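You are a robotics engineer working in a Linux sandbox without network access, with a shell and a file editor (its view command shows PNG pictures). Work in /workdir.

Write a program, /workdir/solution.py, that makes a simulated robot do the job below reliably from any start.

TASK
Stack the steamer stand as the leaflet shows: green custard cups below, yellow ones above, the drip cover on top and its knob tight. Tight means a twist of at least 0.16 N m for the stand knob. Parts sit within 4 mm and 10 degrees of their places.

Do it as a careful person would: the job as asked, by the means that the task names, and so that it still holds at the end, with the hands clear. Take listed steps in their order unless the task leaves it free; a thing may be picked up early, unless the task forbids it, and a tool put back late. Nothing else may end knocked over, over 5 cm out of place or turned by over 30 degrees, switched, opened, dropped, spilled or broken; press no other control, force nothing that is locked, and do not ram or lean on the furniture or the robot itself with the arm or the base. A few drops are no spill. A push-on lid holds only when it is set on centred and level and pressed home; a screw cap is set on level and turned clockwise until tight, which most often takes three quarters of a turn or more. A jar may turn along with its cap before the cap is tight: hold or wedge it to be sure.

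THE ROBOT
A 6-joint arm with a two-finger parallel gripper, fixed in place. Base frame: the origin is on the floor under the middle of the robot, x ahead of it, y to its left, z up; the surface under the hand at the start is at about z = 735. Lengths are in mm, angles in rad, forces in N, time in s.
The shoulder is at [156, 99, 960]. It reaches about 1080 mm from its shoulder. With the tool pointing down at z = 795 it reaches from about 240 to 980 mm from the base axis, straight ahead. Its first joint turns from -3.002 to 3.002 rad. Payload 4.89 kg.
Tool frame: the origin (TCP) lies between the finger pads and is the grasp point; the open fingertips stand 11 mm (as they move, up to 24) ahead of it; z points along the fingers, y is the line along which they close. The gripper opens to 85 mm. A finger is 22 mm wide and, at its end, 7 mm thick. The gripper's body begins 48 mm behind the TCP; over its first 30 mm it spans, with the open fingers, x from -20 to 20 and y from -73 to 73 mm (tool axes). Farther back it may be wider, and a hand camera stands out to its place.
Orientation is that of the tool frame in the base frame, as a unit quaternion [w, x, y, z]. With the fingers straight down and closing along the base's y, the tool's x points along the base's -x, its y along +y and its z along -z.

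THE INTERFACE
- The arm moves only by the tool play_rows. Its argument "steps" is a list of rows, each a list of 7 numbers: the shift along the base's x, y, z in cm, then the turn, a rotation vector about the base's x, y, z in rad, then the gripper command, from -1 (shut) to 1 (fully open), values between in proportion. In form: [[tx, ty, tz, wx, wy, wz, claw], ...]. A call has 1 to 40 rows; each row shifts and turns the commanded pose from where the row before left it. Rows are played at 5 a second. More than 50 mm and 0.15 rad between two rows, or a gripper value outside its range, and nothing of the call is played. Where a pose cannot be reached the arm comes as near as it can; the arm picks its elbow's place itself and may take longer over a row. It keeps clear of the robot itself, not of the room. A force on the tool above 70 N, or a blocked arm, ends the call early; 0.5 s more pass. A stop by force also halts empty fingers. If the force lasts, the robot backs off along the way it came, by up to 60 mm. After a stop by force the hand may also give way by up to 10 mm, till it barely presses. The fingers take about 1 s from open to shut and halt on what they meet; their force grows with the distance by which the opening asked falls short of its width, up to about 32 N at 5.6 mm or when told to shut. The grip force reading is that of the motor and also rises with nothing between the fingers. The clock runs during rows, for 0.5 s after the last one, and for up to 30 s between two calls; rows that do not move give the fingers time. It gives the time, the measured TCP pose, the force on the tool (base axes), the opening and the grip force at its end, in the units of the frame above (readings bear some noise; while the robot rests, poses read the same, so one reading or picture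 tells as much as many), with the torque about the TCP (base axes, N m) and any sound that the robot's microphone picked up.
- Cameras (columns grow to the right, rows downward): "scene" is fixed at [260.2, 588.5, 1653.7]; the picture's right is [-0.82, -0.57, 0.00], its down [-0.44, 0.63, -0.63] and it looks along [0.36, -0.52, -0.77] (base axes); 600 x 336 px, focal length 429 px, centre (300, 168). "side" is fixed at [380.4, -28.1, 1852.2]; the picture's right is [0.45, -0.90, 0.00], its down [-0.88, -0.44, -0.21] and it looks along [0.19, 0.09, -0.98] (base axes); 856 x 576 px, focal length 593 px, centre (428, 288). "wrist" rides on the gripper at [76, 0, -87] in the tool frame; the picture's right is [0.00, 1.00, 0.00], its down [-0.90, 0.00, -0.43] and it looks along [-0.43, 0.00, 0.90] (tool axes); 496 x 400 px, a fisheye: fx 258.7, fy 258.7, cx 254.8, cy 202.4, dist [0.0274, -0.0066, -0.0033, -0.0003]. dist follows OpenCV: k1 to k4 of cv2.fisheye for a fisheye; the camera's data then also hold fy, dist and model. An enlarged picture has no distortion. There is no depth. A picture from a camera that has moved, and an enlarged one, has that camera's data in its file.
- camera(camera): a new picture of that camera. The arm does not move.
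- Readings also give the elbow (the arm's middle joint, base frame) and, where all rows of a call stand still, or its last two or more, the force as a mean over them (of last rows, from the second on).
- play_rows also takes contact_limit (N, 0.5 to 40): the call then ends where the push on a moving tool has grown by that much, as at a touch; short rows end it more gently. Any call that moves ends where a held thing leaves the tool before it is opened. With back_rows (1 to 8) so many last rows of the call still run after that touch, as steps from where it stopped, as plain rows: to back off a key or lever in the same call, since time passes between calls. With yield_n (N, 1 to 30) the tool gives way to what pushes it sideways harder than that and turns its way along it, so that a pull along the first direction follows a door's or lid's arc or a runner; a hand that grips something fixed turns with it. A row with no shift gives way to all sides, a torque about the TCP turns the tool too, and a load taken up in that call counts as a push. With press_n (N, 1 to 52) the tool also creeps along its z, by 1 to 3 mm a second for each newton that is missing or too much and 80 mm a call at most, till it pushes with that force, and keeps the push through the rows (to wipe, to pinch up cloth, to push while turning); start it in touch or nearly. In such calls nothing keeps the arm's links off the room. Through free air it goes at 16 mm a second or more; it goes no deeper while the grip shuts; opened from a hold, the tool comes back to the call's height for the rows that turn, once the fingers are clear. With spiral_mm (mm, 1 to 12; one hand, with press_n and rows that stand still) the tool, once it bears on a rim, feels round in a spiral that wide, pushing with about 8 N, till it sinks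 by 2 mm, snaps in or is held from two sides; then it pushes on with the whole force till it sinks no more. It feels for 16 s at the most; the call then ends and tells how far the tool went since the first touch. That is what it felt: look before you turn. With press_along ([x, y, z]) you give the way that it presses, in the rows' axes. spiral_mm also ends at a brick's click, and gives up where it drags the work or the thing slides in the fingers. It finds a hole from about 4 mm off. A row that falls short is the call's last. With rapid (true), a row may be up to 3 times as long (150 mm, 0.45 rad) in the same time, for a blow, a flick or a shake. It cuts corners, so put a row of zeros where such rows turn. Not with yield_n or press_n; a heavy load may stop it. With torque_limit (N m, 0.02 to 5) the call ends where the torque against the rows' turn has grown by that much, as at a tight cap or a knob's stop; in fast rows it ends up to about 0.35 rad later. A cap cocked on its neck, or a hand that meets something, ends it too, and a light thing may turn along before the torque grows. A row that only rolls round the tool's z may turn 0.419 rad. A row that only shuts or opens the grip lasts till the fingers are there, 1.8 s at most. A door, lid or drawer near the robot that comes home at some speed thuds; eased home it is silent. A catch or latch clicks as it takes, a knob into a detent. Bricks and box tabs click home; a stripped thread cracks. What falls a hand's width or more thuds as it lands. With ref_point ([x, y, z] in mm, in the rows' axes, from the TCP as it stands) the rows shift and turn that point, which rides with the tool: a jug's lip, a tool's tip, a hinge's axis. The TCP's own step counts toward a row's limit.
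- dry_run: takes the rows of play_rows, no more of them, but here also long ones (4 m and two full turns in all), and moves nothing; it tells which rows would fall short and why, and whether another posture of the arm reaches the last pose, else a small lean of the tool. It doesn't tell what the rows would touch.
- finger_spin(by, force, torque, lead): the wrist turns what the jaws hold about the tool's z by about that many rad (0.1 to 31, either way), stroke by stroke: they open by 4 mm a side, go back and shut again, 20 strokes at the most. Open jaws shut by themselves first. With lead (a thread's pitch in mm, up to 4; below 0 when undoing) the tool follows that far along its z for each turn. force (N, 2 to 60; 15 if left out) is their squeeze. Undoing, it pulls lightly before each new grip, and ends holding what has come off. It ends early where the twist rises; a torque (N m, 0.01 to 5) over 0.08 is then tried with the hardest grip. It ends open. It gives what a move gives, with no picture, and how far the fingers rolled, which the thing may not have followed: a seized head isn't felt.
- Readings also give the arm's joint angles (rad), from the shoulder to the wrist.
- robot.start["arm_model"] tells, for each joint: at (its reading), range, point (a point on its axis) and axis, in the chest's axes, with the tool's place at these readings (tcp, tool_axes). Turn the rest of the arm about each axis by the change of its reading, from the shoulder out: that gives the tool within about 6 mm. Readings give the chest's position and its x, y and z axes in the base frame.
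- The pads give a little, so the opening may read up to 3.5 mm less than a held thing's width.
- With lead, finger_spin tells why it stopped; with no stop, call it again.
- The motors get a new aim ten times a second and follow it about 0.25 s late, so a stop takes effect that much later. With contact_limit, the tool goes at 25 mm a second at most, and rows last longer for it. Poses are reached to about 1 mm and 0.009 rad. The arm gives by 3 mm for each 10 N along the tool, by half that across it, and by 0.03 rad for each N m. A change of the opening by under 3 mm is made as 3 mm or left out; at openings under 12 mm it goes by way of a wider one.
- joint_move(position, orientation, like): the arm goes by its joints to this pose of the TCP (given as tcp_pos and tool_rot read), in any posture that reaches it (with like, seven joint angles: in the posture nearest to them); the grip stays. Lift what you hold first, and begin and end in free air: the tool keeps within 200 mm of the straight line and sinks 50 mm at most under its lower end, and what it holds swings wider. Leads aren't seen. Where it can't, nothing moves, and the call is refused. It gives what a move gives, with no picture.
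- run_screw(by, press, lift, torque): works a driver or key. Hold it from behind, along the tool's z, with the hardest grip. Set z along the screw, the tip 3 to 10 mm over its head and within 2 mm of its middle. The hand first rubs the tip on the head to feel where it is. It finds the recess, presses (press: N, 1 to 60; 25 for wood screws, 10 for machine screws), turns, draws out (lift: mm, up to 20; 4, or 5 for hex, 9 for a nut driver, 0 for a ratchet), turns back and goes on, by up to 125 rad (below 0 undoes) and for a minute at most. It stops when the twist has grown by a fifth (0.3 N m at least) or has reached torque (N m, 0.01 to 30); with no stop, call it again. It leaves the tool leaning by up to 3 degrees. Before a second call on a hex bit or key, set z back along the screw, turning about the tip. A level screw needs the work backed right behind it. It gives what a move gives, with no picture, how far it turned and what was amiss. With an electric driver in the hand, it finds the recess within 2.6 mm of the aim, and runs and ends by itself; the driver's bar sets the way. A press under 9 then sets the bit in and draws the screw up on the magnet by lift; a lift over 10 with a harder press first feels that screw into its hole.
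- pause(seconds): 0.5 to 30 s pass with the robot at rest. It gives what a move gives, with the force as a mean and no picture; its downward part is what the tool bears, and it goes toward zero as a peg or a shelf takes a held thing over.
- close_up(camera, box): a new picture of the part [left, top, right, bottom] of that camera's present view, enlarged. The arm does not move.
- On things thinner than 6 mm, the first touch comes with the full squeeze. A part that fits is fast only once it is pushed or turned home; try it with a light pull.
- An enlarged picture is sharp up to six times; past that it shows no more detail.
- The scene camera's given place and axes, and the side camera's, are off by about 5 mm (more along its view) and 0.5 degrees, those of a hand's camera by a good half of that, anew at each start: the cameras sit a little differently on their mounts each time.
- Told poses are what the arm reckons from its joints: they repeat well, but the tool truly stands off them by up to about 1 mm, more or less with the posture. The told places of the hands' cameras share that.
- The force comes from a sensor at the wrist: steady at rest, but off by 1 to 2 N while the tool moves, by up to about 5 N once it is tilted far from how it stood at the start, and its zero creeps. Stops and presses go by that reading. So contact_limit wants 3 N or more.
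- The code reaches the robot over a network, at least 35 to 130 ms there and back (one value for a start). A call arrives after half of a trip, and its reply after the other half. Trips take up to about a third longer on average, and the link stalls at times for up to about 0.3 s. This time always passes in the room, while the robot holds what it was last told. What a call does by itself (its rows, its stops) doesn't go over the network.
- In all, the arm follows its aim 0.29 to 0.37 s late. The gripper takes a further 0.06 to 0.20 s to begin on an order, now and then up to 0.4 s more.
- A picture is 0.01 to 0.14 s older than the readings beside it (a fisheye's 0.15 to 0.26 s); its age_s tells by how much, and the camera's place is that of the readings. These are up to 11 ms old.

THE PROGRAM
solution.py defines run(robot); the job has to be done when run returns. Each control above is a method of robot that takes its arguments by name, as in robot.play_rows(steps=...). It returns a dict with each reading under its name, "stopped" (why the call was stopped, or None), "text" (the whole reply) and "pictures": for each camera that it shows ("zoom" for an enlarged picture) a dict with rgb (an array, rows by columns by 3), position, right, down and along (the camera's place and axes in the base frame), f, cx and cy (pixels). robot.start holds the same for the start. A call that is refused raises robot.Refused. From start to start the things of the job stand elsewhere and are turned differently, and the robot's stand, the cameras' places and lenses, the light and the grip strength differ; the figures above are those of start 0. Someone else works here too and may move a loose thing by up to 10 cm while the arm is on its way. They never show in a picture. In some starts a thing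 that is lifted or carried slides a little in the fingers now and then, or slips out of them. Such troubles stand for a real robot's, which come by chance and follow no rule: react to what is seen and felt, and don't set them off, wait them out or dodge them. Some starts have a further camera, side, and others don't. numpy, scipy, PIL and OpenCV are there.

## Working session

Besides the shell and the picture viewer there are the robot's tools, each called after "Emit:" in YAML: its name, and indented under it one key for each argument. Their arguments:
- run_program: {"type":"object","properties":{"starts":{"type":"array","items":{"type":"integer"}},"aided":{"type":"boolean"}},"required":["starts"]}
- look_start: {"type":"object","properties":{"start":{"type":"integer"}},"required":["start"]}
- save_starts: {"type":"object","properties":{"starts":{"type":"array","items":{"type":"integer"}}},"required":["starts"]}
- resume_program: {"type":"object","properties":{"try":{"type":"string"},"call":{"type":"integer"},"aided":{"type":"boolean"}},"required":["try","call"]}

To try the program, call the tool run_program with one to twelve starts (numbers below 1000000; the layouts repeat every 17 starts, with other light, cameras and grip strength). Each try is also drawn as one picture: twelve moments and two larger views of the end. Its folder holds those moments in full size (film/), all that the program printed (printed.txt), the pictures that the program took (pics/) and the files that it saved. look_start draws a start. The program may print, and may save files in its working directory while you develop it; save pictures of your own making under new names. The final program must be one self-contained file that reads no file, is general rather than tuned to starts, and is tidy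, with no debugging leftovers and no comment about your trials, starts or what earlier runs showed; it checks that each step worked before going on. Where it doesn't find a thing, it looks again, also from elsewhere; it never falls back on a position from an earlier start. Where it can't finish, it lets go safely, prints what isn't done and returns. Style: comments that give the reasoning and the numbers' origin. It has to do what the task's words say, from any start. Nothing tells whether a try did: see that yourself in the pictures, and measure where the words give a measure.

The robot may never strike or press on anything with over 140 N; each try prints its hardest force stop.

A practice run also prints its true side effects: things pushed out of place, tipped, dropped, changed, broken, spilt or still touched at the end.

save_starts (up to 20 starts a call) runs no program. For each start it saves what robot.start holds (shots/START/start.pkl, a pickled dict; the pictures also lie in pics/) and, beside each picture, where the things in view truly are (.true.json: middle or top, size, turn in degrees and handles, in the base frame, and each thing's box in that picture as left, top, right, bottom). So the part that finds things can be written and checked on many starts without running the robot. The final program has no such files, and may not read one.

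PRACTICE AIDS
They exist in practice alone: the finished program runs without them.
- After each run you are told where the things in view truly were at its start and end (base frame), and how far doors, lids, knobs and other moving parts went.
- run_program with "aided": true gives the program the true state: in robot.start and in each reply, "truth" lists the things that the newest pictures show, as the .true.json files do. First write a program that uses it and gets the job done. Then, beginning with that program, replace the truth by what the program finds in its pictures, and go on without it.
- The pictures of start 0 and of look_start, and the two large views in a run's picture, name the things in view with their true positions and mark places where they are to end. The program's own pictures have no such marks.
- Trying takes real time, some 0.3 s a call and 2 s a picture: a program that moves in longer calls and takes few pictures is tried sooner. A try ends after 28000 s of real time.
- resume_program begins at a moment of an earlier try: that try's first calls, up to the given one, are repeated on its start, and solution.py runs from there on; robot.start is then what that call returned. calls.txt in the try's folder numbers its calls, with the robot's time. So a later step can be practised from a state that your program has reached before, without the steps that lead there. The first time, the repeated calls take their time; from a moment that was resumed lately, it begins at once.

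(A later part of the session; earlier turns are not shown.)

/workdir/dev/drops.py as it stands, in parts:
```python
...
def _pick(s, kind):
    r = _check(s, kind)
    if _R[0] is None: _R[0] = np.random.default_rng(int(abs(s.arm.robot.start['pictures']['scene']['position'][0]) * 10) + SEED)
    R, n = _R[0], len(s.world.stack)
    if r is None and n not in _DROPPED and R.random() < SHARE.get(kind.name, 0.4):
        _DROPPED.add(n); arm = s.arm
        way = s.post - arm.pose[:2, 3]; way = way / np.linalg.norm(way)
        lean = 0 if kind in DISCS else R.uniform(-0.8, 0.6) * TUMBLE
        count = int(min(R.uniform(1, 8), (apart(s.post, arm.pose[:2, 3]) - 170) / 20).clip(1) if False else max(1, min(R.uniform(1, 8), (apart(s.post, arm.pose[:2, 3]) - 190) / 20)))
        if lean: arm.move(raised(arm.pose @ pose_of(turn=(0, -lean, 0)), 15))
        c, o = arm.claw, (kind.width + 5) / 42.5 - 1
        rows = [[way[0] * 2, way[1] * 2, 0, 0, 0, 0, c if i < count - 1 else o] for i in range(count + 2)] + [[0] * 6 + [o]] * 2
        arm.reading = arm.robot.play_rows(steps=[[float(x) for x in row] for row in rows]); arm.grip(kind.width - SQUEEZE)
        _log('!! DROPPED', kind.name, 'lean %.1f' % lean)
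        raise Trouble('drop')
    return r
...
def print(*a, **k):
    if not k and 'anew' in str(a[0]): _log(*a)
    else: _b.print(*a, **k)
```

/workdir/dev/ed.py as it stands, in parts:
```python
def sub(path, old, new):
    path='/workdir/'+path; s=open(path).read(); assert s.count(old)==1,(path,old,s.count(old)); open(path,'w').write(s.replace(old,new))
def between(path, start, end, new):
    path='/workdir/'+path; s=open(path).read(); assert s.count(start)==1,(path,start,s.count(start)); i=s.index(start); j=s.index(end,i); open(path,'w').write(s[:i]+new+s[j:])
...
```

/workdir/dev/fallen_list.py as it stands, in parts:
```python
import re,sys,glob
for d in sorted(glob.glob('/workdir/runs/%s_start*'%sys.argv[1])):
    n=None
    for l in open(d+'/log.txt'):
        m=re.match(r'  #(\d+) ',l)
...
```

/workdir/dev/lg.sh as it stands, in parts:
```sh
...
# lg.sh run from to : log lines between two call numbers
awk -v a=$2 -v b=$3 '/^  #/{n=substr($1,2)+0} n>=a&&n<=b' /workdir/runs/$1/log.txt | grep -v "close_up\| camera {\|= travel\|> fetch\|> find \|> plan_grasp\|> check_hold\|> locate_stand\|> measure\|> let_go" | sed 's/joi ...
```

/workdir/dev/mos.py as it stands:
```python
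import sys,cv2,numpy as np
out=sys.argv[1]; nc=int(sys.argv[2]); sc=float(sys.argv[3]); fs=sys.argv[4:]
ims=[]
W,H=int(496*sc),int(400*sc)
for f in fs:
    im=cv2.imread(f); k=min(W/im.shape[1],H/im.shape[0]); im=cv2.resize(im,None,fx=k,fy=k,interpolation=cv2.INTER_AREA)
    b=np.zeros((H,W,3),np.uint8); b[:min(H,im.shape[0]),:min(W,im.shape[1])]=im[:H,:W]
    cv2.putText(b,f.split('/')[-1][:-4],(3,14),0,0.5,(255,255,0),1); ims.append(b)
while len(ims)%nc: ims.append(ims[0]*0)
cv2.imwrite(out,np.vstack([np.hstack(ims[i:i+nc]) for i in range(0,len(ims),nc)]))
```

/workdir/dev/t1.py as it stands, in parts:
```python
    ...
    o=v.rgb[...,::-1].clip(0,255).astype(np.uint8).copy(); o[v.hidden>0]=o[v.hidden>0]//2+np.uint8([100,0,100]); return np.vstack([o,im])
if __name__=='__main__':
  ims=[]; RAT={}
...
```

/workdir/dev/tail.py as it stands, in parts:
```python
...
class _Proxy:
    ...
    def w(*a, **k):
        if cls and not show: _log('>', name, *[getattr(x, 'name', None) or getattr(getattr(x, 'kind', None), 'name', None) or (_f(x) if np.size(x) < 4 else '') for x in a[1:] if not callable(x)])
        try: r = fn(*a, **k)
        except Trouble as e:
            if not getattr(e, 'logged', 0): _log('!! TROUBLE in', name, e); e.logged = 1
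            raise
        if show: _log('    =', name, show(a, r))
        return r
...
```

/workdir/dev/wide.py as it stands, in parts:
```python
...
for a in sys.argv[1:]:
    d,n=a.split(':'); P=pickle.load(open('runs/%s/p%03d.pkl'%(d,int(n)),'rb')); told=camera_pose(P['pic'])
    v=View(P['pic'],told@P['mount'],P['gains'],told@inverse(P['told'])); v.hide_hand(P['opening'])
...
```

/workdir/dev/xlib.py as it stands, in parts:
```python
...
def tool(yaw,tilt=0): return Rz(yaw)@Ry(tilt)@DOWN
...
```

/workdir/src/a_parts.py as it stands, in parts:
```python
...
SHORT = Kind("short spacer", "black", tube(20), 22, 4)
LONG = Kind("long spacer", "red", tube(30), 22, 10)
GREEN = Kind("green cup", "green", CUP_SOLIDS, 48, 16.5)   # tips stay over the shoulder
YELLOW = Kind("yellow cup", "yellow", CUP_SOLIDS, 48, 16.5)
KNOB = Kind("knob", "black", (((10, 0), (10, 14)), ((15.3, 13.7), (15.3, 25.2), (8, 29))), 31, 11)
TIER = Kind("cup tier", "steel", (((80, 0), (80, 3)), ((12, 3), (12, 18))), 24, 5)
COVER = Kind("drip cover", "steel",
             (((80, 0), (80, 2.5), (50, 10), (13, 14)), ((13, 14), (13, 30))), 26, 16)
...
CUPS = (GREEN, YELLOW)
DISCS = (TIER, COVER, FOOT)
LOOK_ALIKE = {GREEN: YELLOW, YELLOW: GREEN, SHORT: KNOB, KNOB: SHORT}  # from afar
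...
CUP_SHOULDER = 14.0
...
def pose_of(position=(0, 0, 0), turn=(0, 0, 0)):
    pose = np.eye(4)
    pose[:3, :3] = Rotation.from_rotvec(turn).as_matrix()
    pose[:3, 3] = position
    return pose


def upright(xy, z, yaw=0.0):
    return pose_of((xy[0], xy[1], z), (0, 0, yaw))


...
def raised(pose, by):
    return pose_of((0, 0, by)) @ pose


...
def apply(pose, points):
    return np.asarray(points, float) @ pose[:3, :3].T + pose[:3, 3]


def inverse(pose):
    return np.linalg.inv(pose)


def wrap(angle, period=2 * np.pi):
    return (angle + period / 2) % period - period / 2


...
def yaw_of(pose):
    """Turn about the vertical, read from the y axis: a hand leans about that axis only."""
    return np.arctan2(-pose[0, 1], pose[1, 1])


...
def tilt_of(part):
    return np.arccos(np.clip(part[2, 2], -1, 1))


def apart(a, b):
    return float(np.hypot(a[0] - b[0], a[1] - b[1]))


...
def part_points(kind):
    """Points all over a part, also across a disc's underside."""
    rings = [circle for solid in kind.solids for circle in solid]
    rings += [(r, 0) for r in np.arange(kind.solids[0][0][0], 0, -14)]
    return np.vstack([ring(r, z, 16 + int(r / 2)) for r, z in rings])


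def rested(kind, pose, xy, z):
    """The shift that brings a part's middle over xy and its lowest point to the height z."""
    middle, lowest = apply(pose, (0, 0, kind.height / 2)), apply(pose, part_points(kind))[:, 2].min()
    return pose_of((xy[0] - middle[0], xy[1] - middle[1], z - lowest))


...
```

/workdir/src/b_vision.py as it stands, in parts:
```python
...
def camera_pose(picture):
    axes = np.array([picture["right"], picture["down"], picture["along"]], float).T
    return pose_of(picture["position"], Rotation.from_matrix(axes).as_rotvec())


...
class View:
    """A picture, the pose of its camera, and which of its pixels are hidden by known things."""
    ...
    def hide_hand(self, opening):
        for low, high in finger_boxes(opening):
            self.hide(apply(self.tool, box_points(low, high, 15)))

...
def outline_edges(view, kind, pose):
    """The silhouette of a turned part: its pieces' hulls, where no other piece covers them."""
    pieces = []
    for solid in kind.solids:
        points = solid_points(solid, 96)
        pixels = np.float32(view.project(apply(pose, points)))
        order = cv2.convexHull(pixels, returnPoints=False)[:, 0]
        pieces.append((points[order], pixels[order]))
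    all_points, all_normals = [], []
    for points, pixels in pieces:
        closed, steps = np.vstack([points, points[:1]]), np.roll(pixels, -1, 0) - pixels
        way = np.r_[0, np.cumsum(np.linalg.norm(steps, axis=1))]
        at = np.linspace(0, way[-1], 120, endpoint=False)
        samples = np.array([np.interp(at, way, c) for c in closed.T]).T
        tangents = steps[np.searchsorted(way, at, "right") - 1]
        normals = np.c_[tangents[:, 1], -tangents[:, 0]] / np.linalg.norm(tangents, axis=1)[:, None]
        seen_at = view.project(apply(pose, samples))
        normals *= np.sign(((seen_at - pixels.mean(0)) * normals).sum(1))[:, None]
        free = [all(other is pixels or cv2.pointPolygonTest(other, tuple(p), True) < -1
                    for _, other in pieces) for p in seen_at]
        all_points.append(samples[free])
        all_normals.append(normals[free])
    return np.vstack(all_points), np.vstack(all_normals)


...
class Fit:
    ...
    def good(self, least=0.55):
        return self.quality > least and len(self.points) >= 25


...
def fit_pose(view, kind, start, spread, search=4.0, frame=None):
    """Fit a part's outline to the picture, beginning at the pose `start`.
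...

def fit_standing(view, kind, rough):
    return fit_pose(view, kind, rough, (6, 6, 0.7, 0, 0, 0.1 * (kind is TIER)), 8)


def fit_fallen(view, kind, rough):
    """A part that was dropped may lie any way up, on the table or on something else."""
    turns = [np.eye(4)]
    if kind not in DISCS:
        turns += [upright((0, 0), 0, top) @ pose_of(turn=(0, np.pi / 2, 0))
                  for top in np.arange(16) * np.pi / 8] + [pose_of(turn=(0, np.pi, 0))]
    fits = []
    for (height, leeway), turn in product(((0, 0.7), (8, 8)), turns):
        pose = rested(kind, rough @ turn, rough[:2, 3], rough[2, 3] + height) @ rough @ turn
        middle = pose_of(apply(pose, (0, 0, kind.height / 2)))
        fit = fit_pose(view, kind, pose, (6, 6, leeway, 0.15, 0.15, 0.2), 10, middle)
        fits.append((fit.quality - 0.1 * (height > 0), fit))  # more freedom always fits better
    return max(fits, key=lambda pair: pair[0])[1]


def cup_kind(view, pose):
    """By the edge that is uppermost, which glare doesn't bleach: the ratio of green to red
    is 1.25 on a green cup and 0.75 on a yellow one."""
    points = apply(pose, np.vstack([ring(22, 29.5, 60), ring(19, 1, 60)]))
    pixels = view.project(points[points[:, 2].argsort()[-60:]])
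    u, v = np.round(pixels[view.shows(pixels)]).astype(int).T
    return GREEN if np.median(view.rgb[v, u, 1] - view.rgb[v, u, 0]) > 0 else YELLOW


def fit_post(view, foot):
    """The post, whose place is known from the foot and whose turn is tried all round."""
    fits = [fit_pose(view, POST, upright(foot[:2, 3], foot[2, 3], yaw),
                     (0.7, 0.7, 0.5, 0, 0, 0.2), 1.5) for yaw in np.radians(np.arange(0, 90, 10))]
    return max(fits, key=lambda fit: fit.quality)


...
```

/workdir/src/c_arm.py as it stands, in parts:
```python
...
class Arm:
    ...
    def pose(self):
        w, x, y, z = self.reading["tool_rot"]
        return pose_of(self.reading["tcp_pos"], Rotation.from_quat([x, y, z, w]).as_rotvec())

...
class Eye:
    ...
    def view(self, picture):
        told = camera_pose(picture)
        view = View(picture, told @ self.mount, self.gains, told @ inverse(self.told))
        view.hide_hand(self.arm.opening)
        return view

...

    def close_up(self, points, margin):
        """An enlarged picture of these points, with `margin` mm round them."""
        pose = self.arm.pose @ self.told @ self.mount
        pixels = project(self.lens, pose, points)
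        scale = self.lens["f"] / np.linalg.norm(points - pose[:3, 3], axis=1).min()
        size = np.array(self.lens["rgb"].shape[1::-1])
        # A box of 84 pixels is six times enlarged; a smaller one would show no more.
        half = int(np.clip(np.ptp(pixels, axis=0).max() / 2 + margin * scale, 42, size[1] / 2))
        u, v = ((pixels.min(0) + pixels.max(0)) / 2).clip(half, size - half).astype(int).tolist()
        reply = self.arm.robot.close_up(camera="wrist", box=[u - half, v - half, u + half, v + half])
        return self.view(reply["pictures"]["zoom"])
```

View /workdir/v/m.png

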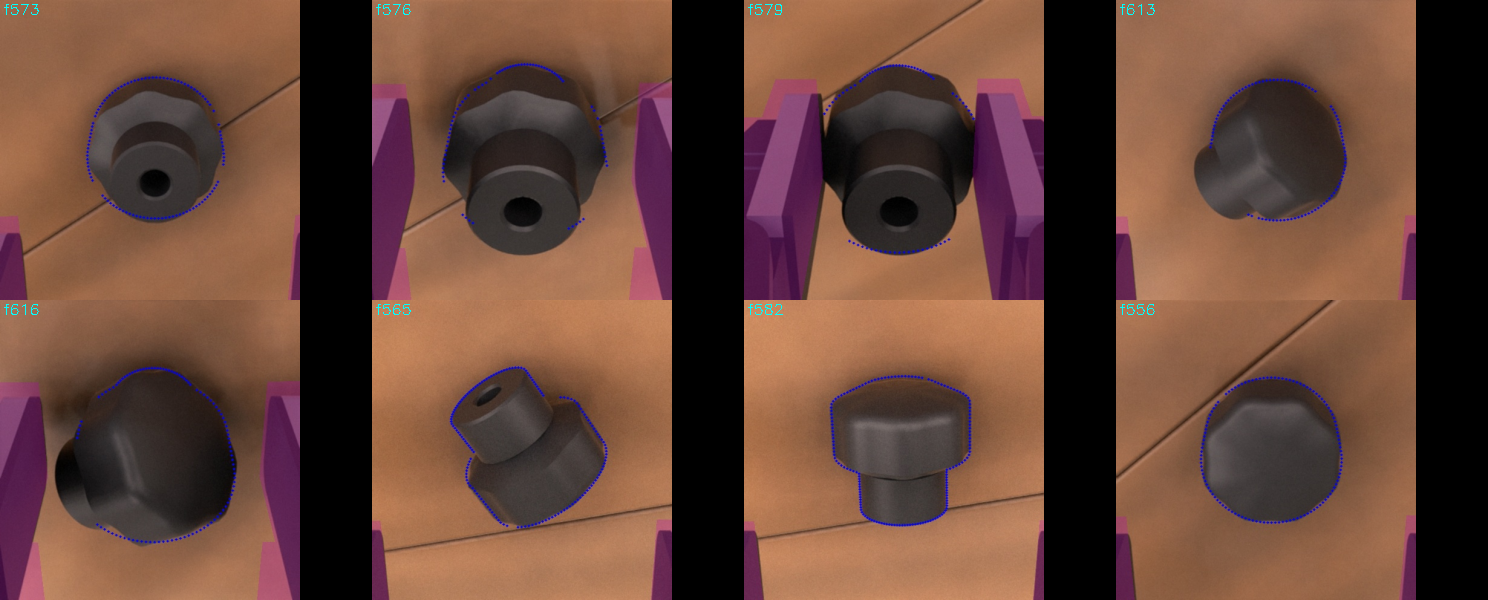

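```bash
cd /workdir && cat dev/ed.py; cat > dev/meas.py <<'E'
# offline test of the measuring fits on all saved close-ups
import re,sys,glob,pickle,numpy as np,cv2,time
from multiprocessing import Pool
src=''.join(open(f).read() for f in sorted(glob.glob('/workdir/src/[ab]_*.py')))
exec(src)
KINDS={k.name:k for k in (SHORT,LONG,GREEN,YELLOW,KNOB,TIER,COVER)}
def cases(runs):
    for run in runs:
      for d in sorted(glob.glob('/workdir/runs/%s_start*'%run)):
        L=open(d+'/log.txt').read().split('\n'); table=735
        for i,l in enumerate(L):
            m=re.search(r"'table', ([\w.()]+)\)",l)
            if m: table=float(re.sub(r'np.float64|[()]','',m.group(1)))
            if l.startswith('> measure') and 'close_up' in L[i+1]:
                yaw=re.search(r'yaw (\S+)',L[i+2])
                yield d,int(re.match(r'  #(\d+)',L[i+1]).group(1)),l[10:].strip(),table,float(yaw.group(1))
def load(d,n):
    p=pickle.load(open('%s/p%03d.pkl'%(d,n),'rb')); told=camera_pose(p['pic'])
    v=View(p['pic'],told@p['mount'],p['gains'],told@inverse(p['told'])); v.hide_hand(p['opening']); return v,p
def one(c):
    d,n,name,table,yaw=c; v,p=load(d,n); kind=KINDS[name]; L=v.lens; h,w=v.rgb.shape[:2]
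    ray=v.pose[:3,:3]@[(w/2-L['cx'])/L['f'],(h/2-L['cy'])/L['f'],1]; xy=v.pose[:3,3]+ray*(table+kind.height/2-v.pose[2,3])/ray[2]
    if kind in DISCS: xy=v.tool[:3,3]
    rough=upright(xy,table,np.radians(yaw)); t0=time.time(); r=identify(v,kind,rough); dt=time.time()-t0
    T=p['truth'] and min(p['truth'],key=lambda t:apart(t['centre'],xy)); T=T if T and apart(T['centre'],xy)<25 else None
    if r is None: return c,None,T,dt
    k,f,stands=r; return c,(k.name,round(f.quality,2),np.round(apply(f.pose,(0,0,k.height/2)),1).tolist(),round(np.degrees(tilt_of(f.pose))),stands,round(f.pose[2,3]-table,1)),T,dt
if __name__=='__main__':
    R=Pool(8).map(one,list(cases(sys.argv[1:])),4); Z={}
    for c,r,T,dt in R:
        if r and r[4] and T and T['tilt']<3 and apart(r[2],T['centre'])<2.5: Z.setdefault(r[0],[]).append((r[1],r[5])); continue
        if r and r[4] and not T: continue
        print(c[0][-11:],c[1],c[2],'->',r and r[:5],'|',T and (T['name'][:6],T['centre'],T['tilt']),'%.1fs'%dt)
    for k,v in Z.items(): v=np.array(v); print(k,len(v),'q',np.percentile(v[:,0],[0,5,50]).round(2),'dz',np.percentile(v[:,1],[0,5,50,95,100]).round(1))
E
nproc
```

```text
def sub(path, old, new):
    path='/workdir/'+path; s=open(path).read(); assert s.count(old)==1,(path,old,s.count(old)); open(path,'w').write(s.replace(old,new))
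def between(path, start, end, new):
    path='/workdir/'+path; s=open(path).read(); assert s.count(start)==1,(path,start,s.count(start)); i=s.index(start); j=s.index(end,i); open(path,'w').write(s[:i]+new+s[j:])
A,B,C,D,E,T='src/a_parts.py','src/b_vision.py','src/c_arm.py','src/d_world.py','src/e_job.py','dev/tail.py'
2
```

```bash
cd /workdir && cp -r src src_013 && python3 - <<'E'
exec(open('dev/ed.py').read())
sub(A,'''def rested(kind, pose, xy, z):
    """The shift that brings a part's middle over xy and its lowest point to the height z."""
    middle, lowest = apply(pose, (0, 0, kind.height / 2)), apply(pose, part_points(kind))[:, 2].min()
    return pose_of((xy[0] - middle[0], xy[1] - middle[1], z - lowest))
''','''def middle_of(kind, pose):
    return apply(pose, (0, 0, kind.height / 2))


def bottom_of(kind, pose):
    return apply(pose, part_points(kind))[:, 2].min()


def rested(kind, pose, xy, z):
    """The shift that brings a part's middle over xy and its lowest point to the height z."""
    return pose_of((*(xy[:2] - middle_of(kind, pose)[:2]), z - bottom_of(kind, pose)))
''')
sub(B,'''        all_points.append(samples[free])
''','''        if kind in CUPS and tilt_of(pose) > 2.7:  # the wall of one on its head mirrors the table
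            free &= samples[:, 2] < CUP_SHOULDER + 1
        all_points.append(samples[free])
''')
between(B,'def fit_standing','def cup_kind','''def fit_standing(view, kind, rough):
    fit = fit_pose(view, kind, rough, (6, 6, 0.7, 0, 0, 0.1 * (kind is TIER)), 8)
    # An outline of the wrong size fits too, but only over the table or sunk into it.
    return [(fit.quality, fit)] if abs(fit.pose[2, 3] - rough[2, 3]) < 2 else []


def fit_fallen(view, kind, rough):
    """A part that was dropped may lie any way up, on the table or on something else."""
    table, turns, fits = rough[2, 3], [(0, 0)], []
    if kind not in DISCS:  # on its head, on its side, or propped on its two rims
        turns += [(0, np.pi), *product(np.arange(12) * np.pi / 6, (np.pi / 2, 1.2))]
    for (top, tilt), (height, leeway) in product(turns, ((0, 0.7), (8, 8))):
        pose = rough @ upright((0, 0), 0, top) @ pose_of(turn=(0, tilt, 0))
        pose = rested(kind, pose, rough[:2, 3], table + height) @ pose
        rock = 0 if tilt == np.pi and not height else 0.15
        fit = fit_pose(view, kind, pose, (6, 6, leeway, rock, rock, 0.25), 10,
                       pose_of(middle_of(kind, pose)))
        over = bottom_of(kind, fit.pose) - table
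        if -2 < over < 35:  # more freedom always fits better, so it has a price
            fits.append((fit.quality - 0.1 * (over > 2) - 0.05 * (rock > 0), fit))
    return fits


''')
sub(B,'''def fit_post(''','''def identify(view, guess, rough):
    """The kind of a loose part, its fit, and whether it stands on the table; or None."""
    for fitter in (fit_standing, fit_fallen):
        # A cup's wall, a third of its outline, may mirror the table and show no edge.
        found = [(score, kind, fit) for kind in (guess, LOOK_ALIKE.get(guess)) if kind
                 for score, fit in fitter(view, kind, rough)
                 if (fit.good() and cup_kind(view, fit.pose) is kind if kind in CUPS
                     else fit.good(0.75))]
        if found:
            _, kind, fit = max(found, key=lambda entry: entry[0])
            return kind, fit, fitter is fit_standing
    return None


def fit_post(''')
E
sed -i 's/Pool(8)/Pool(2)/' dev/meas.py; time python3 dev/meas.py 010 013
```

```text
010_start10 67 short spacer -> ('short spacer', np.float64(1.0), [803.5, 258.3, 746.6], 91, False) | ('short ', [803.0, 259.0, 746.0], 90) 2.4s
010_start10 340 short spacer -> ('short spacer', np.float64(1.0), [803.6, 258.2, 746.8], 91, False) | ('short ', [803.0, 259.0, 746.0], 90) 2.4s
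010_start10 347 short spacer -> ('short spacer', np.float64(1.0), [803.9, 258.5, 746.5], 91, False) | ('short ', [803.0, 259.0, 746.0], 90) 2.3s
010_start10 354 short spacer -> ('short spacer', np.float64(1.0), [803.8, 258.3, 747.0], 91, False) | ('short ', [803.0, 259.0, 746.0], 90) 2.3s
010_start10 361 short spacer -> ('short spacer', np.float64(1.0), [803.5, 258.1, 746.8], 91, False) | ('short ', [803.0, 259.0, 746.0], 90) 2.2s
010_start10 368 short spacer -> ('short spacer', np.float64(0.99), [803.3, 258.2, 747.0], 90, False) | ('short ', [803.0, 259.0, 746.0], 90) 2.4s
010_start10 375 short spacer -> ('short spacer', np.float64(1.0), [803.2, 257.9, 748.0], 90, False) | ('short ', [803.0, 259.0, 746.0], 90) 2.4s
010_start11 205 yellow cup -> None | None 2.0s
010_start13 352 short spacer -> ('short spacer', np.float64(1.0), [589.3, -686.6, 746.8], 91, False) | ('short ', [589.0, -687.0, 746.0], 90) 2.4s
010_start13 359 short spacer -> ('short spacer', np.float64(1.0), [588.7, -686.9, 747.7], 90, False) | ('short ', [589.0, -687.0, 746.0], 90) 2.4s
010_start13 366 short spacer -> ('short spacer', np.float64(1.0), [589.7, -686.4, 745.1], 90, False) | ('short ', [589.0, -687.0, 746.0], 90) 2.4s
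010_start13 373 short spacer -> ('short spacer', np.float64(1.0), [590.0, -686.4, 744.4], 89, False) | ('short ', [589.0, -687.0, 746.0], 90) 2.4s
010_start13 380 short spacer -> ('short spacer', np.float64(1.0), [589.3, -686.7, 746.7], 90, False) | ('short ', [589.0, -687.0, 746.0], 90) 2.5s
010_start14 299 yellow cup -> ('yellow cup', np.float64(0.97), [527.8, 608.2, 749.4], 180, False) | ('yellow', [528.0, 609.0, 750.0], 180) 2.0s
010_start14 306 yellow cup -> ('yellow cup', np.float64(1.0), [527.7, 608.3, 749.4], 180, False) | ('yellow', [528.0, 609.0, 750.0], 180) 1.9s
010_start14 313 yellow cup -> ('yellow cup', np.float64(1.0), [527.8, 608.2, 749.4], 180, False) | ('yellow', [528.0, 609.0, 750.0], 180) 2.0s
010_start14 320 yellow cup -> ('yellow cup', np.float64(1.0), [527.7, 608.4, 749.7], 180, False) | ('yellow', [528.0, 609.0, 750.0], 180) 2.0s
010_start14 327 yellow cup -> ('yellow cup', np.float64(1.0), [527.9, 608.3, 749.6], 180, False) | ('yellow', [528.0, 609.0, 750.0], 180) 1.9s
010_start15 305 short spacer -> ('short spacer', np.float64(1.0), [918.5, -231.9, 744.1], 0, True) | ('short ', [921.0, -231.0, 745.0], 0) 0.0s
/010_start8 41 short spacer -> None | None 2.4s
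/013_start0 58 short spacer -> ('short spacer', np.float64(0.98), [553.8, 50.8, 744.8], 90, False) | ('short ', [553.0, 51.0, 746.0], 90) 2.2s
/013_start1 224 green cup -> ('green cup', np.float64(1.0), [432.8, 788.2, 749.3], 180, False) | ('green ', [433.0, 789.0, 750.0], 180) 2.1s
/013_start1 236 green cup -> ('green cup', np.float64(1.0), [432.6, 788.3, 749.6], 180, False) | ('green ', [433.0, 789.0, 750.0], 180) 2.1s
/013_start1 248 green cup -> ('green cup', np.float64(1.0), [432.7, 788.3, 749.3], 180, False) | ('green ', [433.0, 789.0, 750.0], 180) 2.1s
/013_start1 265 green cup -> ('green cup', np.float64(1.0), [403.3, 720.4, 749.5], 180, False) | ('green ', [404.0, 721.0, 750.0], 180) 2.0s
/013_start1 277 green cup -> ('green cup', np.float64(1.0), [403.5, 720.6, 749.5], 180, False) | ('green ', [404.0, 721.0, 750.0], 180) 2.0s
/013_start2 102 green cup -> None | None 1.9s
/013_start3 157 green cup -> ('green cup', np.float64(1.0), [257.0, 544.1, 749.7], 180, False) | None 2.0s
/013_start3 191 green cup -> ('green cup', np.float64(1.0), [256.6, 544.1, 749.8], 180, False) | None 2.0s
/013_start3 260 long spacer -> ('long spacer', np.float64(1.0), [345.6, 662.0, 746.1], 90, False) | ('long s', [346.0, 662.0, 746.0], 90) 0.8s
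/013_start3 428 yellow cup -> ('yellow cup', np.float64(1.0), [630.1, 128.8, 749.9], 180, False) | ('yellow', [631.0, 129.0, 750.0], 180) 1.9s
/013_start3 483 short spacer -> ('short spacer', np.float64(0.92), [704.6, 255.6, 748.1], 87, False) | ('short ', [706.0, 256.0, 746.0], 90) 2.2s
/013_start3 500 short spacer -> ('short spacer', np.float64(0.98), [684.1, 223.4, 745.4], 0, True) | ('short ', [685.0, 223.0, 745.0], 180) 0.0s
/013_start3 573 knob -> ('knob', np.float64(0.95), [647.1, 117.4, 749.7], 180, False) | ('stand ', [648.0, 117.0, 750.0], 180) 2.0s
/013_start3 613 knob -> ('knob', np.float64(1.0), [451.6, -8.0, 751.4], 67, False) | ('stand ', [453.0, -9.0, 750.0], 67) 2.1s
/013_start3 626 knob -> ('knob', np.float64(1.0), [456.7, -4.5, 750.2], 66, False) | ('stand ', [458.0, -6.0, 749.0], 65) 2.1s
/013_start3 639 knob -> ('knob', np.float64(1.0), [457.1, -3.4, 750.2], 66, False) | ('stand ', [458.0, -5.0, 749.0], 65) 2.1s
/013_start3 652 knob -> ('knob', np.float64(1.0), [457.2, -2.5, 750.2], 66, False) | ('stand ', [458.0, -4.0, 749.0], 65) 2.0s
/013_start4 196 green cup -> ('green cup', np.float64(0.89), [476.5, 316.9, 756.1], 70, False) | ('green ', [476.0, 316.0, 758.0], 70) 2.0s
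/013_start4 252 green cup -> ('green cup', np.float64(1.0), [555.5, 237.0, 749.2], 180, False) | None 1.9s
/013_start4 264 green cup -> ('green cup', np.float64(1.0), [555.5, 236.9, 749.2], 180, False) | None 1.9s
/013_start4 276 green cup -> ('green cup', np.float64(1.0), [555.6, 237.0, 749.4], 180, False) | None 1.9s
/013_start4 288 green cup -> ('green cup', np.float64(1.0), [555.2, 237.3, 749.2], 180, False) | None 2.0s
/013_start4 300 green cup -> ('green cup', np.float64(1.0), [555.2, 237.2, 749.4], 180, False) | None 1.9s
/013_start5 229 long spacer -> ('long spacer', np.float64(1.0), [439.1, 490.8, 746.2], 88, False) | ('long s', [440.0, 491.0, 746.0], 90) 0.8s
/013_start5 267 long spacer -> ('long spacer', np.float64(1.0), [391.2, 607.8, 750.0], 0, True) | ('long s', [392.0, 608.0, 750.0], 180) 0.0s
/013_start5 353 yellow cup -> ('yellow cup', np.float64(1.0), [598.1, 229.5, 749.1], 180, False) | ('yellow', [599.0, 229.0, 750.0], 180) 2.0s
/013_start5 473 short spacer -> ('short spacer', np.float64(1.0), [476.6, 405.1, 745.3], 92, False) | ('short ', [477.0, 405.0, 746.0], 90) 2.2s
/013_start5 503 short spacer -> ('short spacer', np.float64(0.93), [434.2, 379.4, 744.8], 0, True) | ('short ', [435.0, 379.0, 745.0], 180) 0.0s
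/013_start5 565 knob -> ('knob', np.float64(0.96), [531.5, 341.0, 753.1], 97, False) | ('stand ', [533.0, 341.0, 751.0], 94) 2.0s
/013_start5 582 knob -> ('knob', np.float64(1.0), [529.6, 348.7, 754.1], 95, False) | ('stand ', [532.0, 350.0, 751.0], 94) 2.2s
/013_start6 174 green cup -> ('green cup', np.float64(0.97), [801.8, -465.6, 748.3], 180, False) | None 1.9s
/013_start6 186 green cup -> ('green cup', np.float64(0.99), [802.1, -465.8, 748.5], 180, False) | None 2.0s
/013_start6 198 green cup -> ('green cup', np.float64(0.99), [801.9, -465.8, 748.6], 180, False) | None 1.9s
/013_start6 210 green cup -> ('green cup', np.float64(0.96), [802.1, -465.9, 748.5], 180, False) | None 2.0s
/013_start6 222 green cup -> ('green cup', np.float64(1.0), [802.2, -465.6, 748.6], 180, False) | None 2.0s
short spacer 38 q [0.91 0.93 0.98] dz [-0.4 -0.1  0.3  0.6  0.7]
cup tier 40 q [0.89 0.9  0.96] dz [-0.6 -0.2 -0.   0.2  0.3]
green cup 89 q [0.7  0.72 0.83] dz [-0.7 -0.6 -0.1  0.3  0.4]
long spacer 17 q [1. 1. 1.] dz [-0.4 -0.2  0.1  0.4  0.6]
yellow cup 66 q [0.96 0.97 0.98] dz [-1.6 -0.8 -0.2  0.1  0.2]
drip cover 12 q [0.92 0.94 1.  ] dz [0.  0.1 0.4 0.9 1.1]
knob 14 q [0.95 0.96 1.  ] dz [-0.7 -0.6 -0.2  0.5  0.6]
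real	1m1.736s
user	1m56.098s
sys	0m0.647s
```

```bash
cd /workdir && f() { grep -v "close_up\| camera {\|= travel\|> fetch\|> find \|> plan_grasp\|> check_hold\|> locate_stand\|> measure\|> let_go\|view_of" | sed 's/play_rows //; s/the force on the tool changed by as much.*//; s/, /,/g' | cut -c1-200; }; sed -n '150,176p' runs/013_start4/log.txt | f; echo; sed -n '548,615p' runs/013_start5/log.txt | f; grep -B1 "fit check_hold" runs/013_start4/log.txt | sed -n '7,11p' | cut -c1-60;  sed -n '606p' runs/013_start5/log.txt
```

```text
> still_there cup tier 
    fit still_there cup tier q=0.96 n=230 [399.6,750.3,734.9] yaw 45.9 tilt 0.0 d_tool [-0.2,0.1,-0.1] [0.0,-0.0,-0.0] TRUE cup tier [400.0,750.0,744.0] yaw -44.0 tilt 0 z [735.0,753.0]
  #65 2  t=149 [399.8,749.8,763.4] F [1.0,0.7,1.2] M [-0.13,0.1,0.0] op 24.0 24.4 j6 -0.202 (2s) 
  #66 7  t=151 [400.0,750.7,818.3] F [1.3,0.2,-1.3] M [-0.04,0.19,0.0] op 24.0 24.0 j6 -0.195 (2s) 
    fit check_hold cup tier q=0.88 n=207 [399.8,750.4,789.5] yaw 45.5 tilt 0.3 d_tool [-0.2,0.0,0.2] [-0.0,-0.0,0.0] TRUE cup tier [400.0,751.0,799.0] yaw -45.0 tilt 0 z [789.0,808.0]
> thread 34.0
> hover_over_post 34.0 1.1
> glance_at_stand
  #68 15  t=155 [422.7,748.8,934.3] F [1.6,1.0,-1.5] M [-0.14,0.24,-0.02] op 24.0 24.0 j6 -0.586 (4s) 
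    fit fit_deck foot q=1.00 n=80 [570.6,655.7,735.1] yaw -0.0 tilt 0.1 d_tool [-0.2,0.4,-0.2] [0.1,0.0,-0.0] TRUE short spacer [571.0,655.0,759.0] yaw 4.0 tilt 0 z [749.0,769.0]
  #70 19  t=159 [571.3,655.2,933.5] F [1.1,1.1,-1.4] M [-0.16,0.17,-0.01] op 24.0 24.3 j6 -0.335 (4s) 
    fit check_hold cup tier q=0.29 n=70 [571.0,655.2,900.3] yaw 40.0 tilt 0.1 d_tool [-0.2,-0.1,4.5] [0.0,0.0,-0.0] TRUE cup tier [572.0,655.0,910.0] yaw -47.0 tilt 0 z [900.0,919.0]
!! TROUBLE in check_hold the cup tier sits badly in the fingers
Beginning the step anew,as the cup tier sits badly in the fingers.
> set_aside 0.0
  #72 40  t=168 [770.0,320.2,819.0] F [0.2,1.0,-1.1] M [-0.15,0.05,0.0] op 24.0 23.9 j6 -0.197 (8s) 
  #73 4  t=170 [769.4,319.5,783.9] F [1.0,0.7,-1.4] M [-0.09,0.15,0.0] op 24.0 24.6 j6 -0.199 (1s) 
  #74 10 {'contact_limit': 4} t=172 [769.4,319.4,767.8] F [0.1,-0.6,1.1] M [0.02,0.02,-0.02] op 24.0 25.0 j6 -0.199 (3s) stopped in row 8: 

    fit fit_standing long spacer q=0.29 n=35 [438.9,490.3,735.0] yaw 0.0 tilt 0.0 d_tool [-1.5,0.1,-0.0] [-0.0,0.0,-0.0] TRUE long spacer [440.0,491.0,746.0] yaw 140.0 tilt 90 z [734.0,758.0]
    fit FALLEN long spacer q=1.00 n=120 [439.2,490.9,746.0] yaw 50.0 tilt 89.8 d_tool [12.7,0.5,-11.1] [-44.6,81.2,-42.3] TRUE long spacer [440.0,491.0,746.0] yaw 140.0 tilt 90 z [734.0,758.0]
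    = plan_grasp ([610.26,0.91,764.22,0.18,0.5],'later',-0.89)
  #230 12  t=420 [414.1,459.9,819.1] F [0.4,0.2,-0.9] M [0.06,0.05,0.02] op 36.4 0.1 j6 -0.208 (2s) 
  #231 4  t=422 [419.2,468.1,801.1] F [0.6,-0.1,-0.8] M [0.08,0.06,0.06] op 36.4 0.1 j6 -0.211 (1s) 
  #232 9 {'contact_limit': 5.0} t=424 [433.0,483.6,764.8] F [0.2,0.0,-0.2] M [0.06,0.04,0.04] op 36.4 0.0 j6 -0.192 (2s) 
> still_there long spacer 
    fit still_there long spacer q=0.93 n=111 [429.8,479.7,745.6] yaw 50.0 tilt 89.8 d_tool [-0.2,0.0,0.5] [0.0,-0.0,0.0] TRUE long spacer [440.0,491.0,746.0] yaw 140.0 tilt 90 z [734.0,758.0]
  #234 2  t=426 [432.9,483.6,764.8] F [0.2,-0.1,-0.2] M [0.07,0.02,0.04] op 21.6 27.8 j6 -0.194 (2s) 
  #235 7  t=428 [432.6,482.9,819.3] F [0.5,-0.1,-1.4] M [0.1,0.03,0.01] op 21.6 27.8 j6 -0.194 (2s) 
    fit check_hold long spacer q=0.95 n=71 [429.5,479.3,799.8] yaw 50.0 tilt 89.6 d_tool [-0.1,0.0,0.9] [0.0,0.0,0.0] TRUE long spacer [439.0,490.0,800.0] yaw 140.0 tilt 90 z [788.0,813.0]
> set_aside -0.9
  #237 20  t=433 [398.6,486.6,819.4] F [1.5,0.1,1.0] M [0.1,0.13,-0.16] op 21.6 27.8 j6 -0.688 (5s) 
  #238 4  t=434 [397.9,486.1,785.9] F [2.2,-0.4,1.2] M [0.19,0.2,-0.2] op 21.6 27.8 j6 -0.693 (2s) 
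  #239 10 {'contact_limit': 4} t=437 [398.2,485.9,765.0] F [1.4,0.0,2.2] M [0.18,0.14,-0.12] op 21.6 27.7 j6 -0.693 (3s) stopped in row 9: 
  #240 2  t=438 [398.2,485.9,765.0] F [1.7,0.0,1.7] M [0.19,0.16,-0.15] op 35.9 0.1 j6 -0.693 (1s) 
  #241 8  t=441 [375.8,550.5,819.9] F [1.9,-0.5,0.2] M [0.07,0.11,-0.17] op 35.9 0.0 j6 -0.618 (1s) 
> pick_up long spacer
  #242 19  t=445 [386.1,445.5,940.1] F [0.1,0.1,0.4] M [-0.03,0.01,0.01] op 35.9 0.0 j6 -0.195 (3s) 
    = take_in 9: ct(500,759) dc(761,493) *k(587,391) *ls(402,474) *ss(482,411) yc(765,209) yc(694,284) yc(344,825) yc(210,763)
    = plan_grasp ([584.81,0.95,769.11,0.2,0.0],'later',0.0)
  #244 2  t=446 [386.2,445.5,940.1] F [0.0,0.0,0.1] M [-0.04,-0.01,0.01] op 35.9 0.1 j6 -0.197 (1s) 
  #245 10  t=449 [402.3,474.8,824.5] F [-0.4,0.2,0.6] M [-0.03,-0.04,0.01] op 35.9 0.0 j6 -0.194 (2s) 
    fit fit_standing long spacer q=1.00 n=120 [401.4,474.6,734.9] yaw 0.0 tilt 0.0 d_tool [0.3,0.8,-0.0] [0.0,0.0,-0.0] TRUE long spacer [404.0,470.0,752.0] yaw -153.0 tilt 169 z [735.0,769.0]
  #247 4  t=451 [401.4,474.8,803.9] F [0.1,0.9,0.8] M [-0.14,0.01,0.03] op 35.9 0.1 j6 -0.206 (1s) 
  #248 7 {'contact_limit': 5.0} t=453 [401.3,475.0,768.7] F [-0.3,0.1,0.3] M [-0.03,-0.06,0.02] op 35.9 0.0 j6 -0.202 (2s) 
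> still_there long spacer 
    fit still_there long spacer q=0.98 n=118 [401.4,474.6,734.5] yaw -0.0 tilt 0.0 d_tool [0.0,0.0,0.4] [0.0,0.0,0.0] TRUE long spacer [404.0,470.0,752.0] yaw -153.0 tilt 169 z [735.0,769.0]
  #250 2  t=455 [401.1,474.9,768.9] F [0.0,-0.1,0.5] M [0.0,-0.01,0.01] op 22.1 28.1 j6 -0.194 (2s) 
  #251 7  t=457 [401.5,474.1,824.0] F [-0.2,0.0,-0.3] M [-0.01,-0.02,0.0] op 22.1 27.2 j6 -0.204 (2s) 
    fit check_hold long spacer q=0.87 n=68 [400.8,473.8,790.2] yaw 0.5 tilt 0.4 d_tool [0.4,0.1,0.0] [0.0,0.0,-0.0] TRUE long spacer [401.0,474.0,806.0] yaw -152.0 tilt 180 z [791.0,821.0]
> thread 52.0
> hover_over_post 52.0 0.8
  #253 24  t=463 [558.1,554.5,939.5] F [0.2,0.0,0.3] M [-0.01,0.04,0.03] op 22.1 28.0 j6 -0.178 (5s) 
    fit fit_deck cup tier q=0.98 n=157 [557.5,554.4,768.5] yaw 44.3 tilt 0.1 d_tool [0.4,0.4,0.3] [0.0,0.1,-0.0] TRUE cup tier [558.0,554.0,778.0] yaw -46.0 tilt 0 z [769.0,787.0]
    fit check_hold long spacer q=0.23 n=15 [557.4,554.8,908.7] yaw -4.4 tilt 0.4 d_tool [0.2,0.1,-3.4] [-0.0,0.0,0.0] TRUE long spacer [558.0,554.0,921.0] yaw -157.0 tilt 180 z [906.0,936.0]
!! TROUBLE in check_hold the long spacer sits badly in the fingers
Beginning the step anew,as the long spacer sits badly in the fingers.
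> set_aside 0.0
  #256 23  t=468 [391.8,608.2,823.6] F [-0.2,0.1,0.3] M [-0.02,-0.03,0.03] op 22.1 28.3 j6 -0.199 (6s) 
  #257 4  t=470 [392.6,608.3,789.1] F [0.2,-0.1,0.2] M [0.02,0.03,0.01] op 22.1 28.1 j6 -0.206 (2s) 
  #258 10 {'contact_limit': 4} t=472 [391.8,608.0,768.6] F [0.0,0.2,0.6] M [-0.02,0.01,0.03] op 22.1 27.8 j6 -0.199 (3s) stopped in row 10: 
  #67 close_up {'camera': 'wrist', 'box': [76, 29, 420, 373]
    fit check_hold cup tier q=0.88 n=207 [399.8, 750.4, 789.
--
  #71 close_up {'camera': 'wrist', 'box': [77, 30, 419, 372]
    fit check_hold cup tier q=0.29 n=70 [571.0, 655.2, 900.3
  #255 close_up {'camera': 'wrist', 'box': [191, 192, 305, 306]}
```

```bash
cd /workdir && python3 dev/mos.py v/m.png 3 1.0 runs/013_start4/f071.jpg runs/013_start5/f255.jpg && grep -h "fit check_hold" runs/01[03]_start*/log.txt | sed 's/.*check_hold \(.*\) q=\([0-9.]*\).*/\2 \1/' | sort -n | head -24 | tr '\n' ';'; cat dev/wide.py
```

```text
0.23 long spacer;0.29 cup tier;0.37 cup tier;0.37 green cup;0.39 green cup;0.42 green cup;0.42 green cup;0.43 green cup;0.43 green cup;0.43 green cup;0.44 green cup;0.45 green cup;0.45 green cup;0.45 green cup;0.46 green cup;0.46 green cup;0.46 green cup;0.46 green cup;0.46 green cup;0.46 green cup;0.47 green cup;0.47 green cup;0.47 green cup;0.47 green cup;import sys,pickle
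exec(open('src/a_parts.py').read()+open('src/b_vision.py').read())
ims=[]
for a in sys.argv[1:]:
    d,n=a.split(':'); P=pickle.load(open('runs/%s/p%03d.pkl'%(d,int(n)),'rb')); told=camera_pose(P['pic'])
    v=View(P['pic'],told@P['mount'],P['gains'],told@inverse(P['told'])); v.hide_hand(P['opening'])
    found,(xs,ys,plan)=find_parts(v,735.)
    print(a,[(p.kind.name,np.round(p.xy).tolist(),round(p.slant,2)) for p in found])
    m=np.zeros(v.rgb.shape,np.uint8)
    for k,c in dict(wood=(60,100,150),steel=(200,200,200),black=(200,0,200),red=(0,0,255),green=(0,255,0),yellow=(0,255,255)).items(): m[v.colours()[k]]=c
    m[v.hidden>0]//=2
    ims.append(np.hstack([v.rgb[...,::-1].astype(np.uint8),m]))
cv2.imwrite('v/m.png',np.vstack(ims))
```

View /workdir/v/m.png

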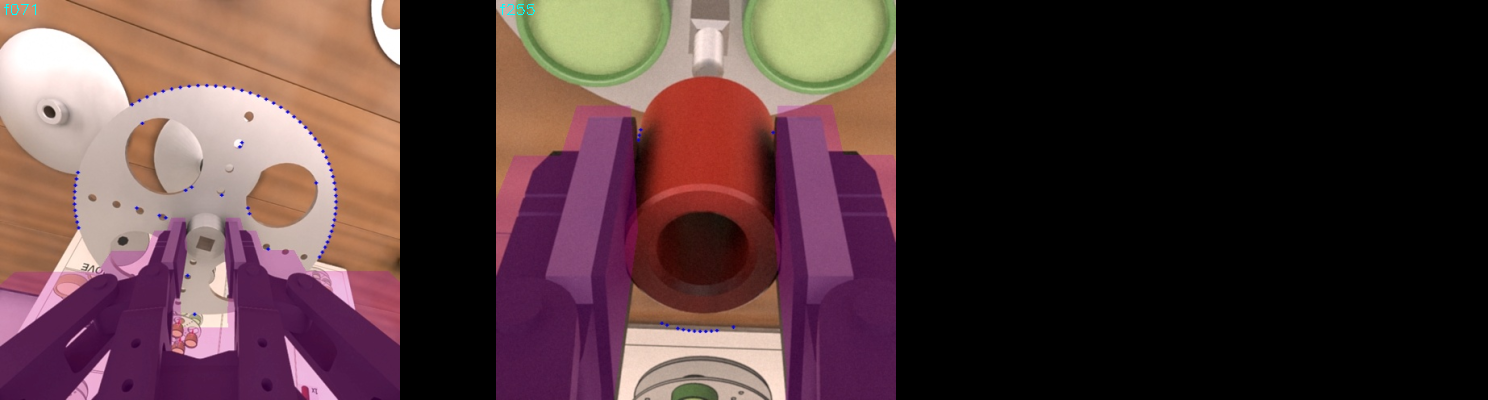

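```bash
cd /workdir && python3 - <<'E'
exec(open('dev/ed.py').read())
sub(B,'''def cup_kind(''','''def fit_held(view, kind, held):
    """Between the pads a part may slide down by several mm, and roll a little as it does."""
    spread = (0.4, 0.3, 3, 0, 0, 0.05 * (kind is TIER))
    fits = [fit_pose(view, kind, view.tool @ raised(held, slide), spread, 3, view.tool)
            for slide in (0, 4, 8)]
    return max(fits, key=lambda fit: fit.quality)


def cup_kind(''')
E
cat > dev/held.py <<'E'
import sys; sys.argv=sys.argv; exec(open('/workdir/dev/meas.py').read().split('def one(')[0])
def cases(runs):
    for run in runs:
      for d in sorted(glob.glob('/workdir/runs/%s_start*'%run)):
        L=open(d+'/log.txt').read().split('\n')
        for i,l in enumerate(L):
            if l.startswith('> check_hold') and 'close_up' in L[i+1]: yield d,int(re.match(r'  #(\d+)',L[i+1]).group(1))
def one(c):
    v,p=load(*c); k=KINDS[p['held'][0]]; h=p['held'][1]
    a=fit_pose(v,k,v.tool@h,(0.4,0.3,5,0,0,0),8,v.tool); b=fit_held(v,k,h)
    T=p['truth'] and min(p['truth'],key=lambda t:np.linalg.norm(middle_of(k,v.tool@h)-t['centre']))
    if not T or np.linalg.norm(middle_of(k,v.tool@h)-T['centre'])>15: return None
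    return c,k.name,a.quality,middle_of(k,a.pose)[2]-T['centre'][2],b.quality,middle_of(k,b.pose)[2]-T['centre'][2],np.degrees(wrap(yaw_of(b.pose)-np.radians(T['yaw']),np.pi/2)) if k is TIER else 0
if __name__=='__main__':
    R=[r for r in Pool(2).map(one,list(cases(sys.argv[1:])),8) if r]
    for k in KINDS:
        v=np.array([r[2:] for r in R if r[1]==k]); P=lambda x:np.percentile(x,[0,2,50,98,100]).round(2)
        print(k,len(v),'old q',P(v[:,0])[:3],'dz',P(v[:,1]),'new q',P(v[:,2])[:3],'dz',P(v[:,3]),'yaw',P(v[:,4]) if k=='cup tier' else '')
    for r in R:
        if abs(r[5])>2.2: print(r[0][0][-11:],r[0][1],r[1],np.round(r[2:],2))
E
time python3 dev/held.py 010 013
```

```text
short spacer 73 old q [0.13 0.68 0.95] dz [-2.03 -1.78 -0.13  1.06  3.74] new q [0.59 0.8  0.95] dz [-2.03 -1.78 -0.12  0.87  1.18] yaw 
long spacer 35 old q [0.23 0.65 0.91] dz [-1.37 -1.32 -0.16  1.43  2.67] new q [0.86 0.86 0.92] dz [-1.37 -1.32 -0.23  0.77  0.84] yaw 
green cup 231 old q [0.35 0.43 0.83] dz [-2.82 -1.75 -0.27  0.86  1.3 ] new q [0.35 0.43 0.83] dz [-2.83 -1.77 -0.26  0.87  1.3 ] yaw 
yellow cup 173 old q [0.38 0.51 0.85] dz [-2.89 -2.21 -0.63  0.69  1.42] new q [0.4  0.5  0.84] dz [-2.88 -2.19 -0.62  0.69  1.42] yaw 
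knob 41 old q [0.74 0.74 0.98] dz [-1.27 -1.19 -0.08  2.08  2.34] new q [0.68 0.75 0.98] dz [-10.31  -8.96  -0.14   0.99   1.1 ] yaw 
cup tier 76 old q [0.29 0.32 0.84] dz [-2.11 -1.76 -0.14  0.63  0.86] new q [0.65 0.7  0.85] dz [-2.12 -1.73 -0.14  0.66  0.85] yaw [-0.83 -0.59  0.09  0.67  0.71]
drip cover 22 old q [0.74 0.76 0.84] dz [-1.47 -1.16 -0.06  0.83  0.88] new q [0.74 0.76 0.84] dz [-1.47 -1.16 -0.06  0.83  0.88] yaw 
010_start15 129 green cup [ 0.95 -2.35  0.95 -2.36  0.  ]
010_start15 274 yellow cup [ 0.8  -2.89  0.8  -2.88  0.  ]
010_start15 290 yellow cup [ 0.96 -2.32  0.96 -2.31  0.  ]
010_start15 296 yellow cup [ 0.66 -2.88  0.65 -2.86  0.  ]
/010_start6 256 yellow cup [ 0.68 -2.22  0.68 -2.22  0.  ]
/013_start1 255 green cup [ 0.67 -2.82  0.67 -2.83  0.  ]
/013_start3 579 knob [  0.74   2.01   0.68 -10.31   0.  ]
/013_start3 582 knob [ 0.74  2.34  0.77 -8.62  0.  ]
real	0m20.258s
user	0m38.343s
sys	0m1.246s
```

```bash
cd /workdir && grep -n "camera {" runs/013_start7/log.txt | sed -n '20,75p' | awk '{print $2}' | tr '\n' ' '; grep -B2 "\*gc(444" runs/013_start7/log.txt | grep -o "#[0-9]* camera" | head -3; sed -n '404,420p' runs/013_start7/log.txt | cut -c1-150
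```

```text
#164 #166 #168 #170 #172 #174 #179 #181 #183 #185 #187 #189 #191 #193 #195 #197 #199 #201 #203 #205 #207 #209 #211 #213 #215 #217 #219 #221 #223 #225 #227 #229 #231 #233 #235 #237 #239 #241 #243 #245 #247 #249 #251 #253 #255 #257 #259 #261 #263 #265 #267 #269 #271 #273 #275 #277 #174 camera
#179 camera
  #171 play_rows 17  t=357 [87.7, 698.8, 1075.4] F [0.4, 0.7, -0.9] M [-0.04, 0.07, 0.03] op 61.6 0.0 j6 -0.22 (3s) 
    = travel [700.0, 1.53, 1075.0, 0.2, 0.3]
  #172 camera {'camera': 'wrist'}
    = take_in 9: *ct(459,669) dc(666,362) k(441,144) ls(510,167) ss(373,495) yc(816,447) yc(763,228) *yc(305,823) *yc(254,663)
> view_of [253.7, 663.3]
  #173 play_rows 16  t=362 [245.6, 634.4, 940.6] F [-0.7, 0.1, 0.5] M [-0.02, -0.1, -0.01] op 61.6 0.0 j6 -0.199 (3s) 
    = travel [661.04, 1.29, 940.5, 0.2, 0.0]
  #174 camera {'camera': 'wrist'}
    = take_in 10: *ct(459,669) dc(666,362) *gc(444,433) k(441,144) ls(510,167) *ss(369,497) yc(816,447) yc(763,228) *yc(305,823) *yc(253,665)
> plan_grasp yellow cup 
    = plan_grasp ([692.52, 1.29, 772.8, 0.2, 0.0], 'later', 0.0)
  #175 play_rows 2  t=363 [245.6, 634.4, 940.6] F [-0.8, 0.0, 0.5] M [-0.02, -0.12, 0.0] op 61.6 0.2 j6 -0.199 (1s) 
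  #176 play_rows 10  t=366 [252.9, 665.4, 827.8] F [0.2, 0.4, 0.3] M [-0.07, 0.04, -0.01] op 61.6 0.1 j6 -0.195 (2s) 
    = travel [692.52, 1.29, 827.8, 0.2, 0.0]
> measure yellow cup 
  #177 close_up {'camera': 'wrist', 'box': [194, 142, 322, 270]}
    fit fit_standing yellow cup q=1.00 n=112 [252.2, 662.8, 734.5] yaw -0.0 tilt 0.0 d_tool [2.4, 0.2, 0.5] [0.0, -0.0, 0.0] TRUE yellow custa [252.0,
```

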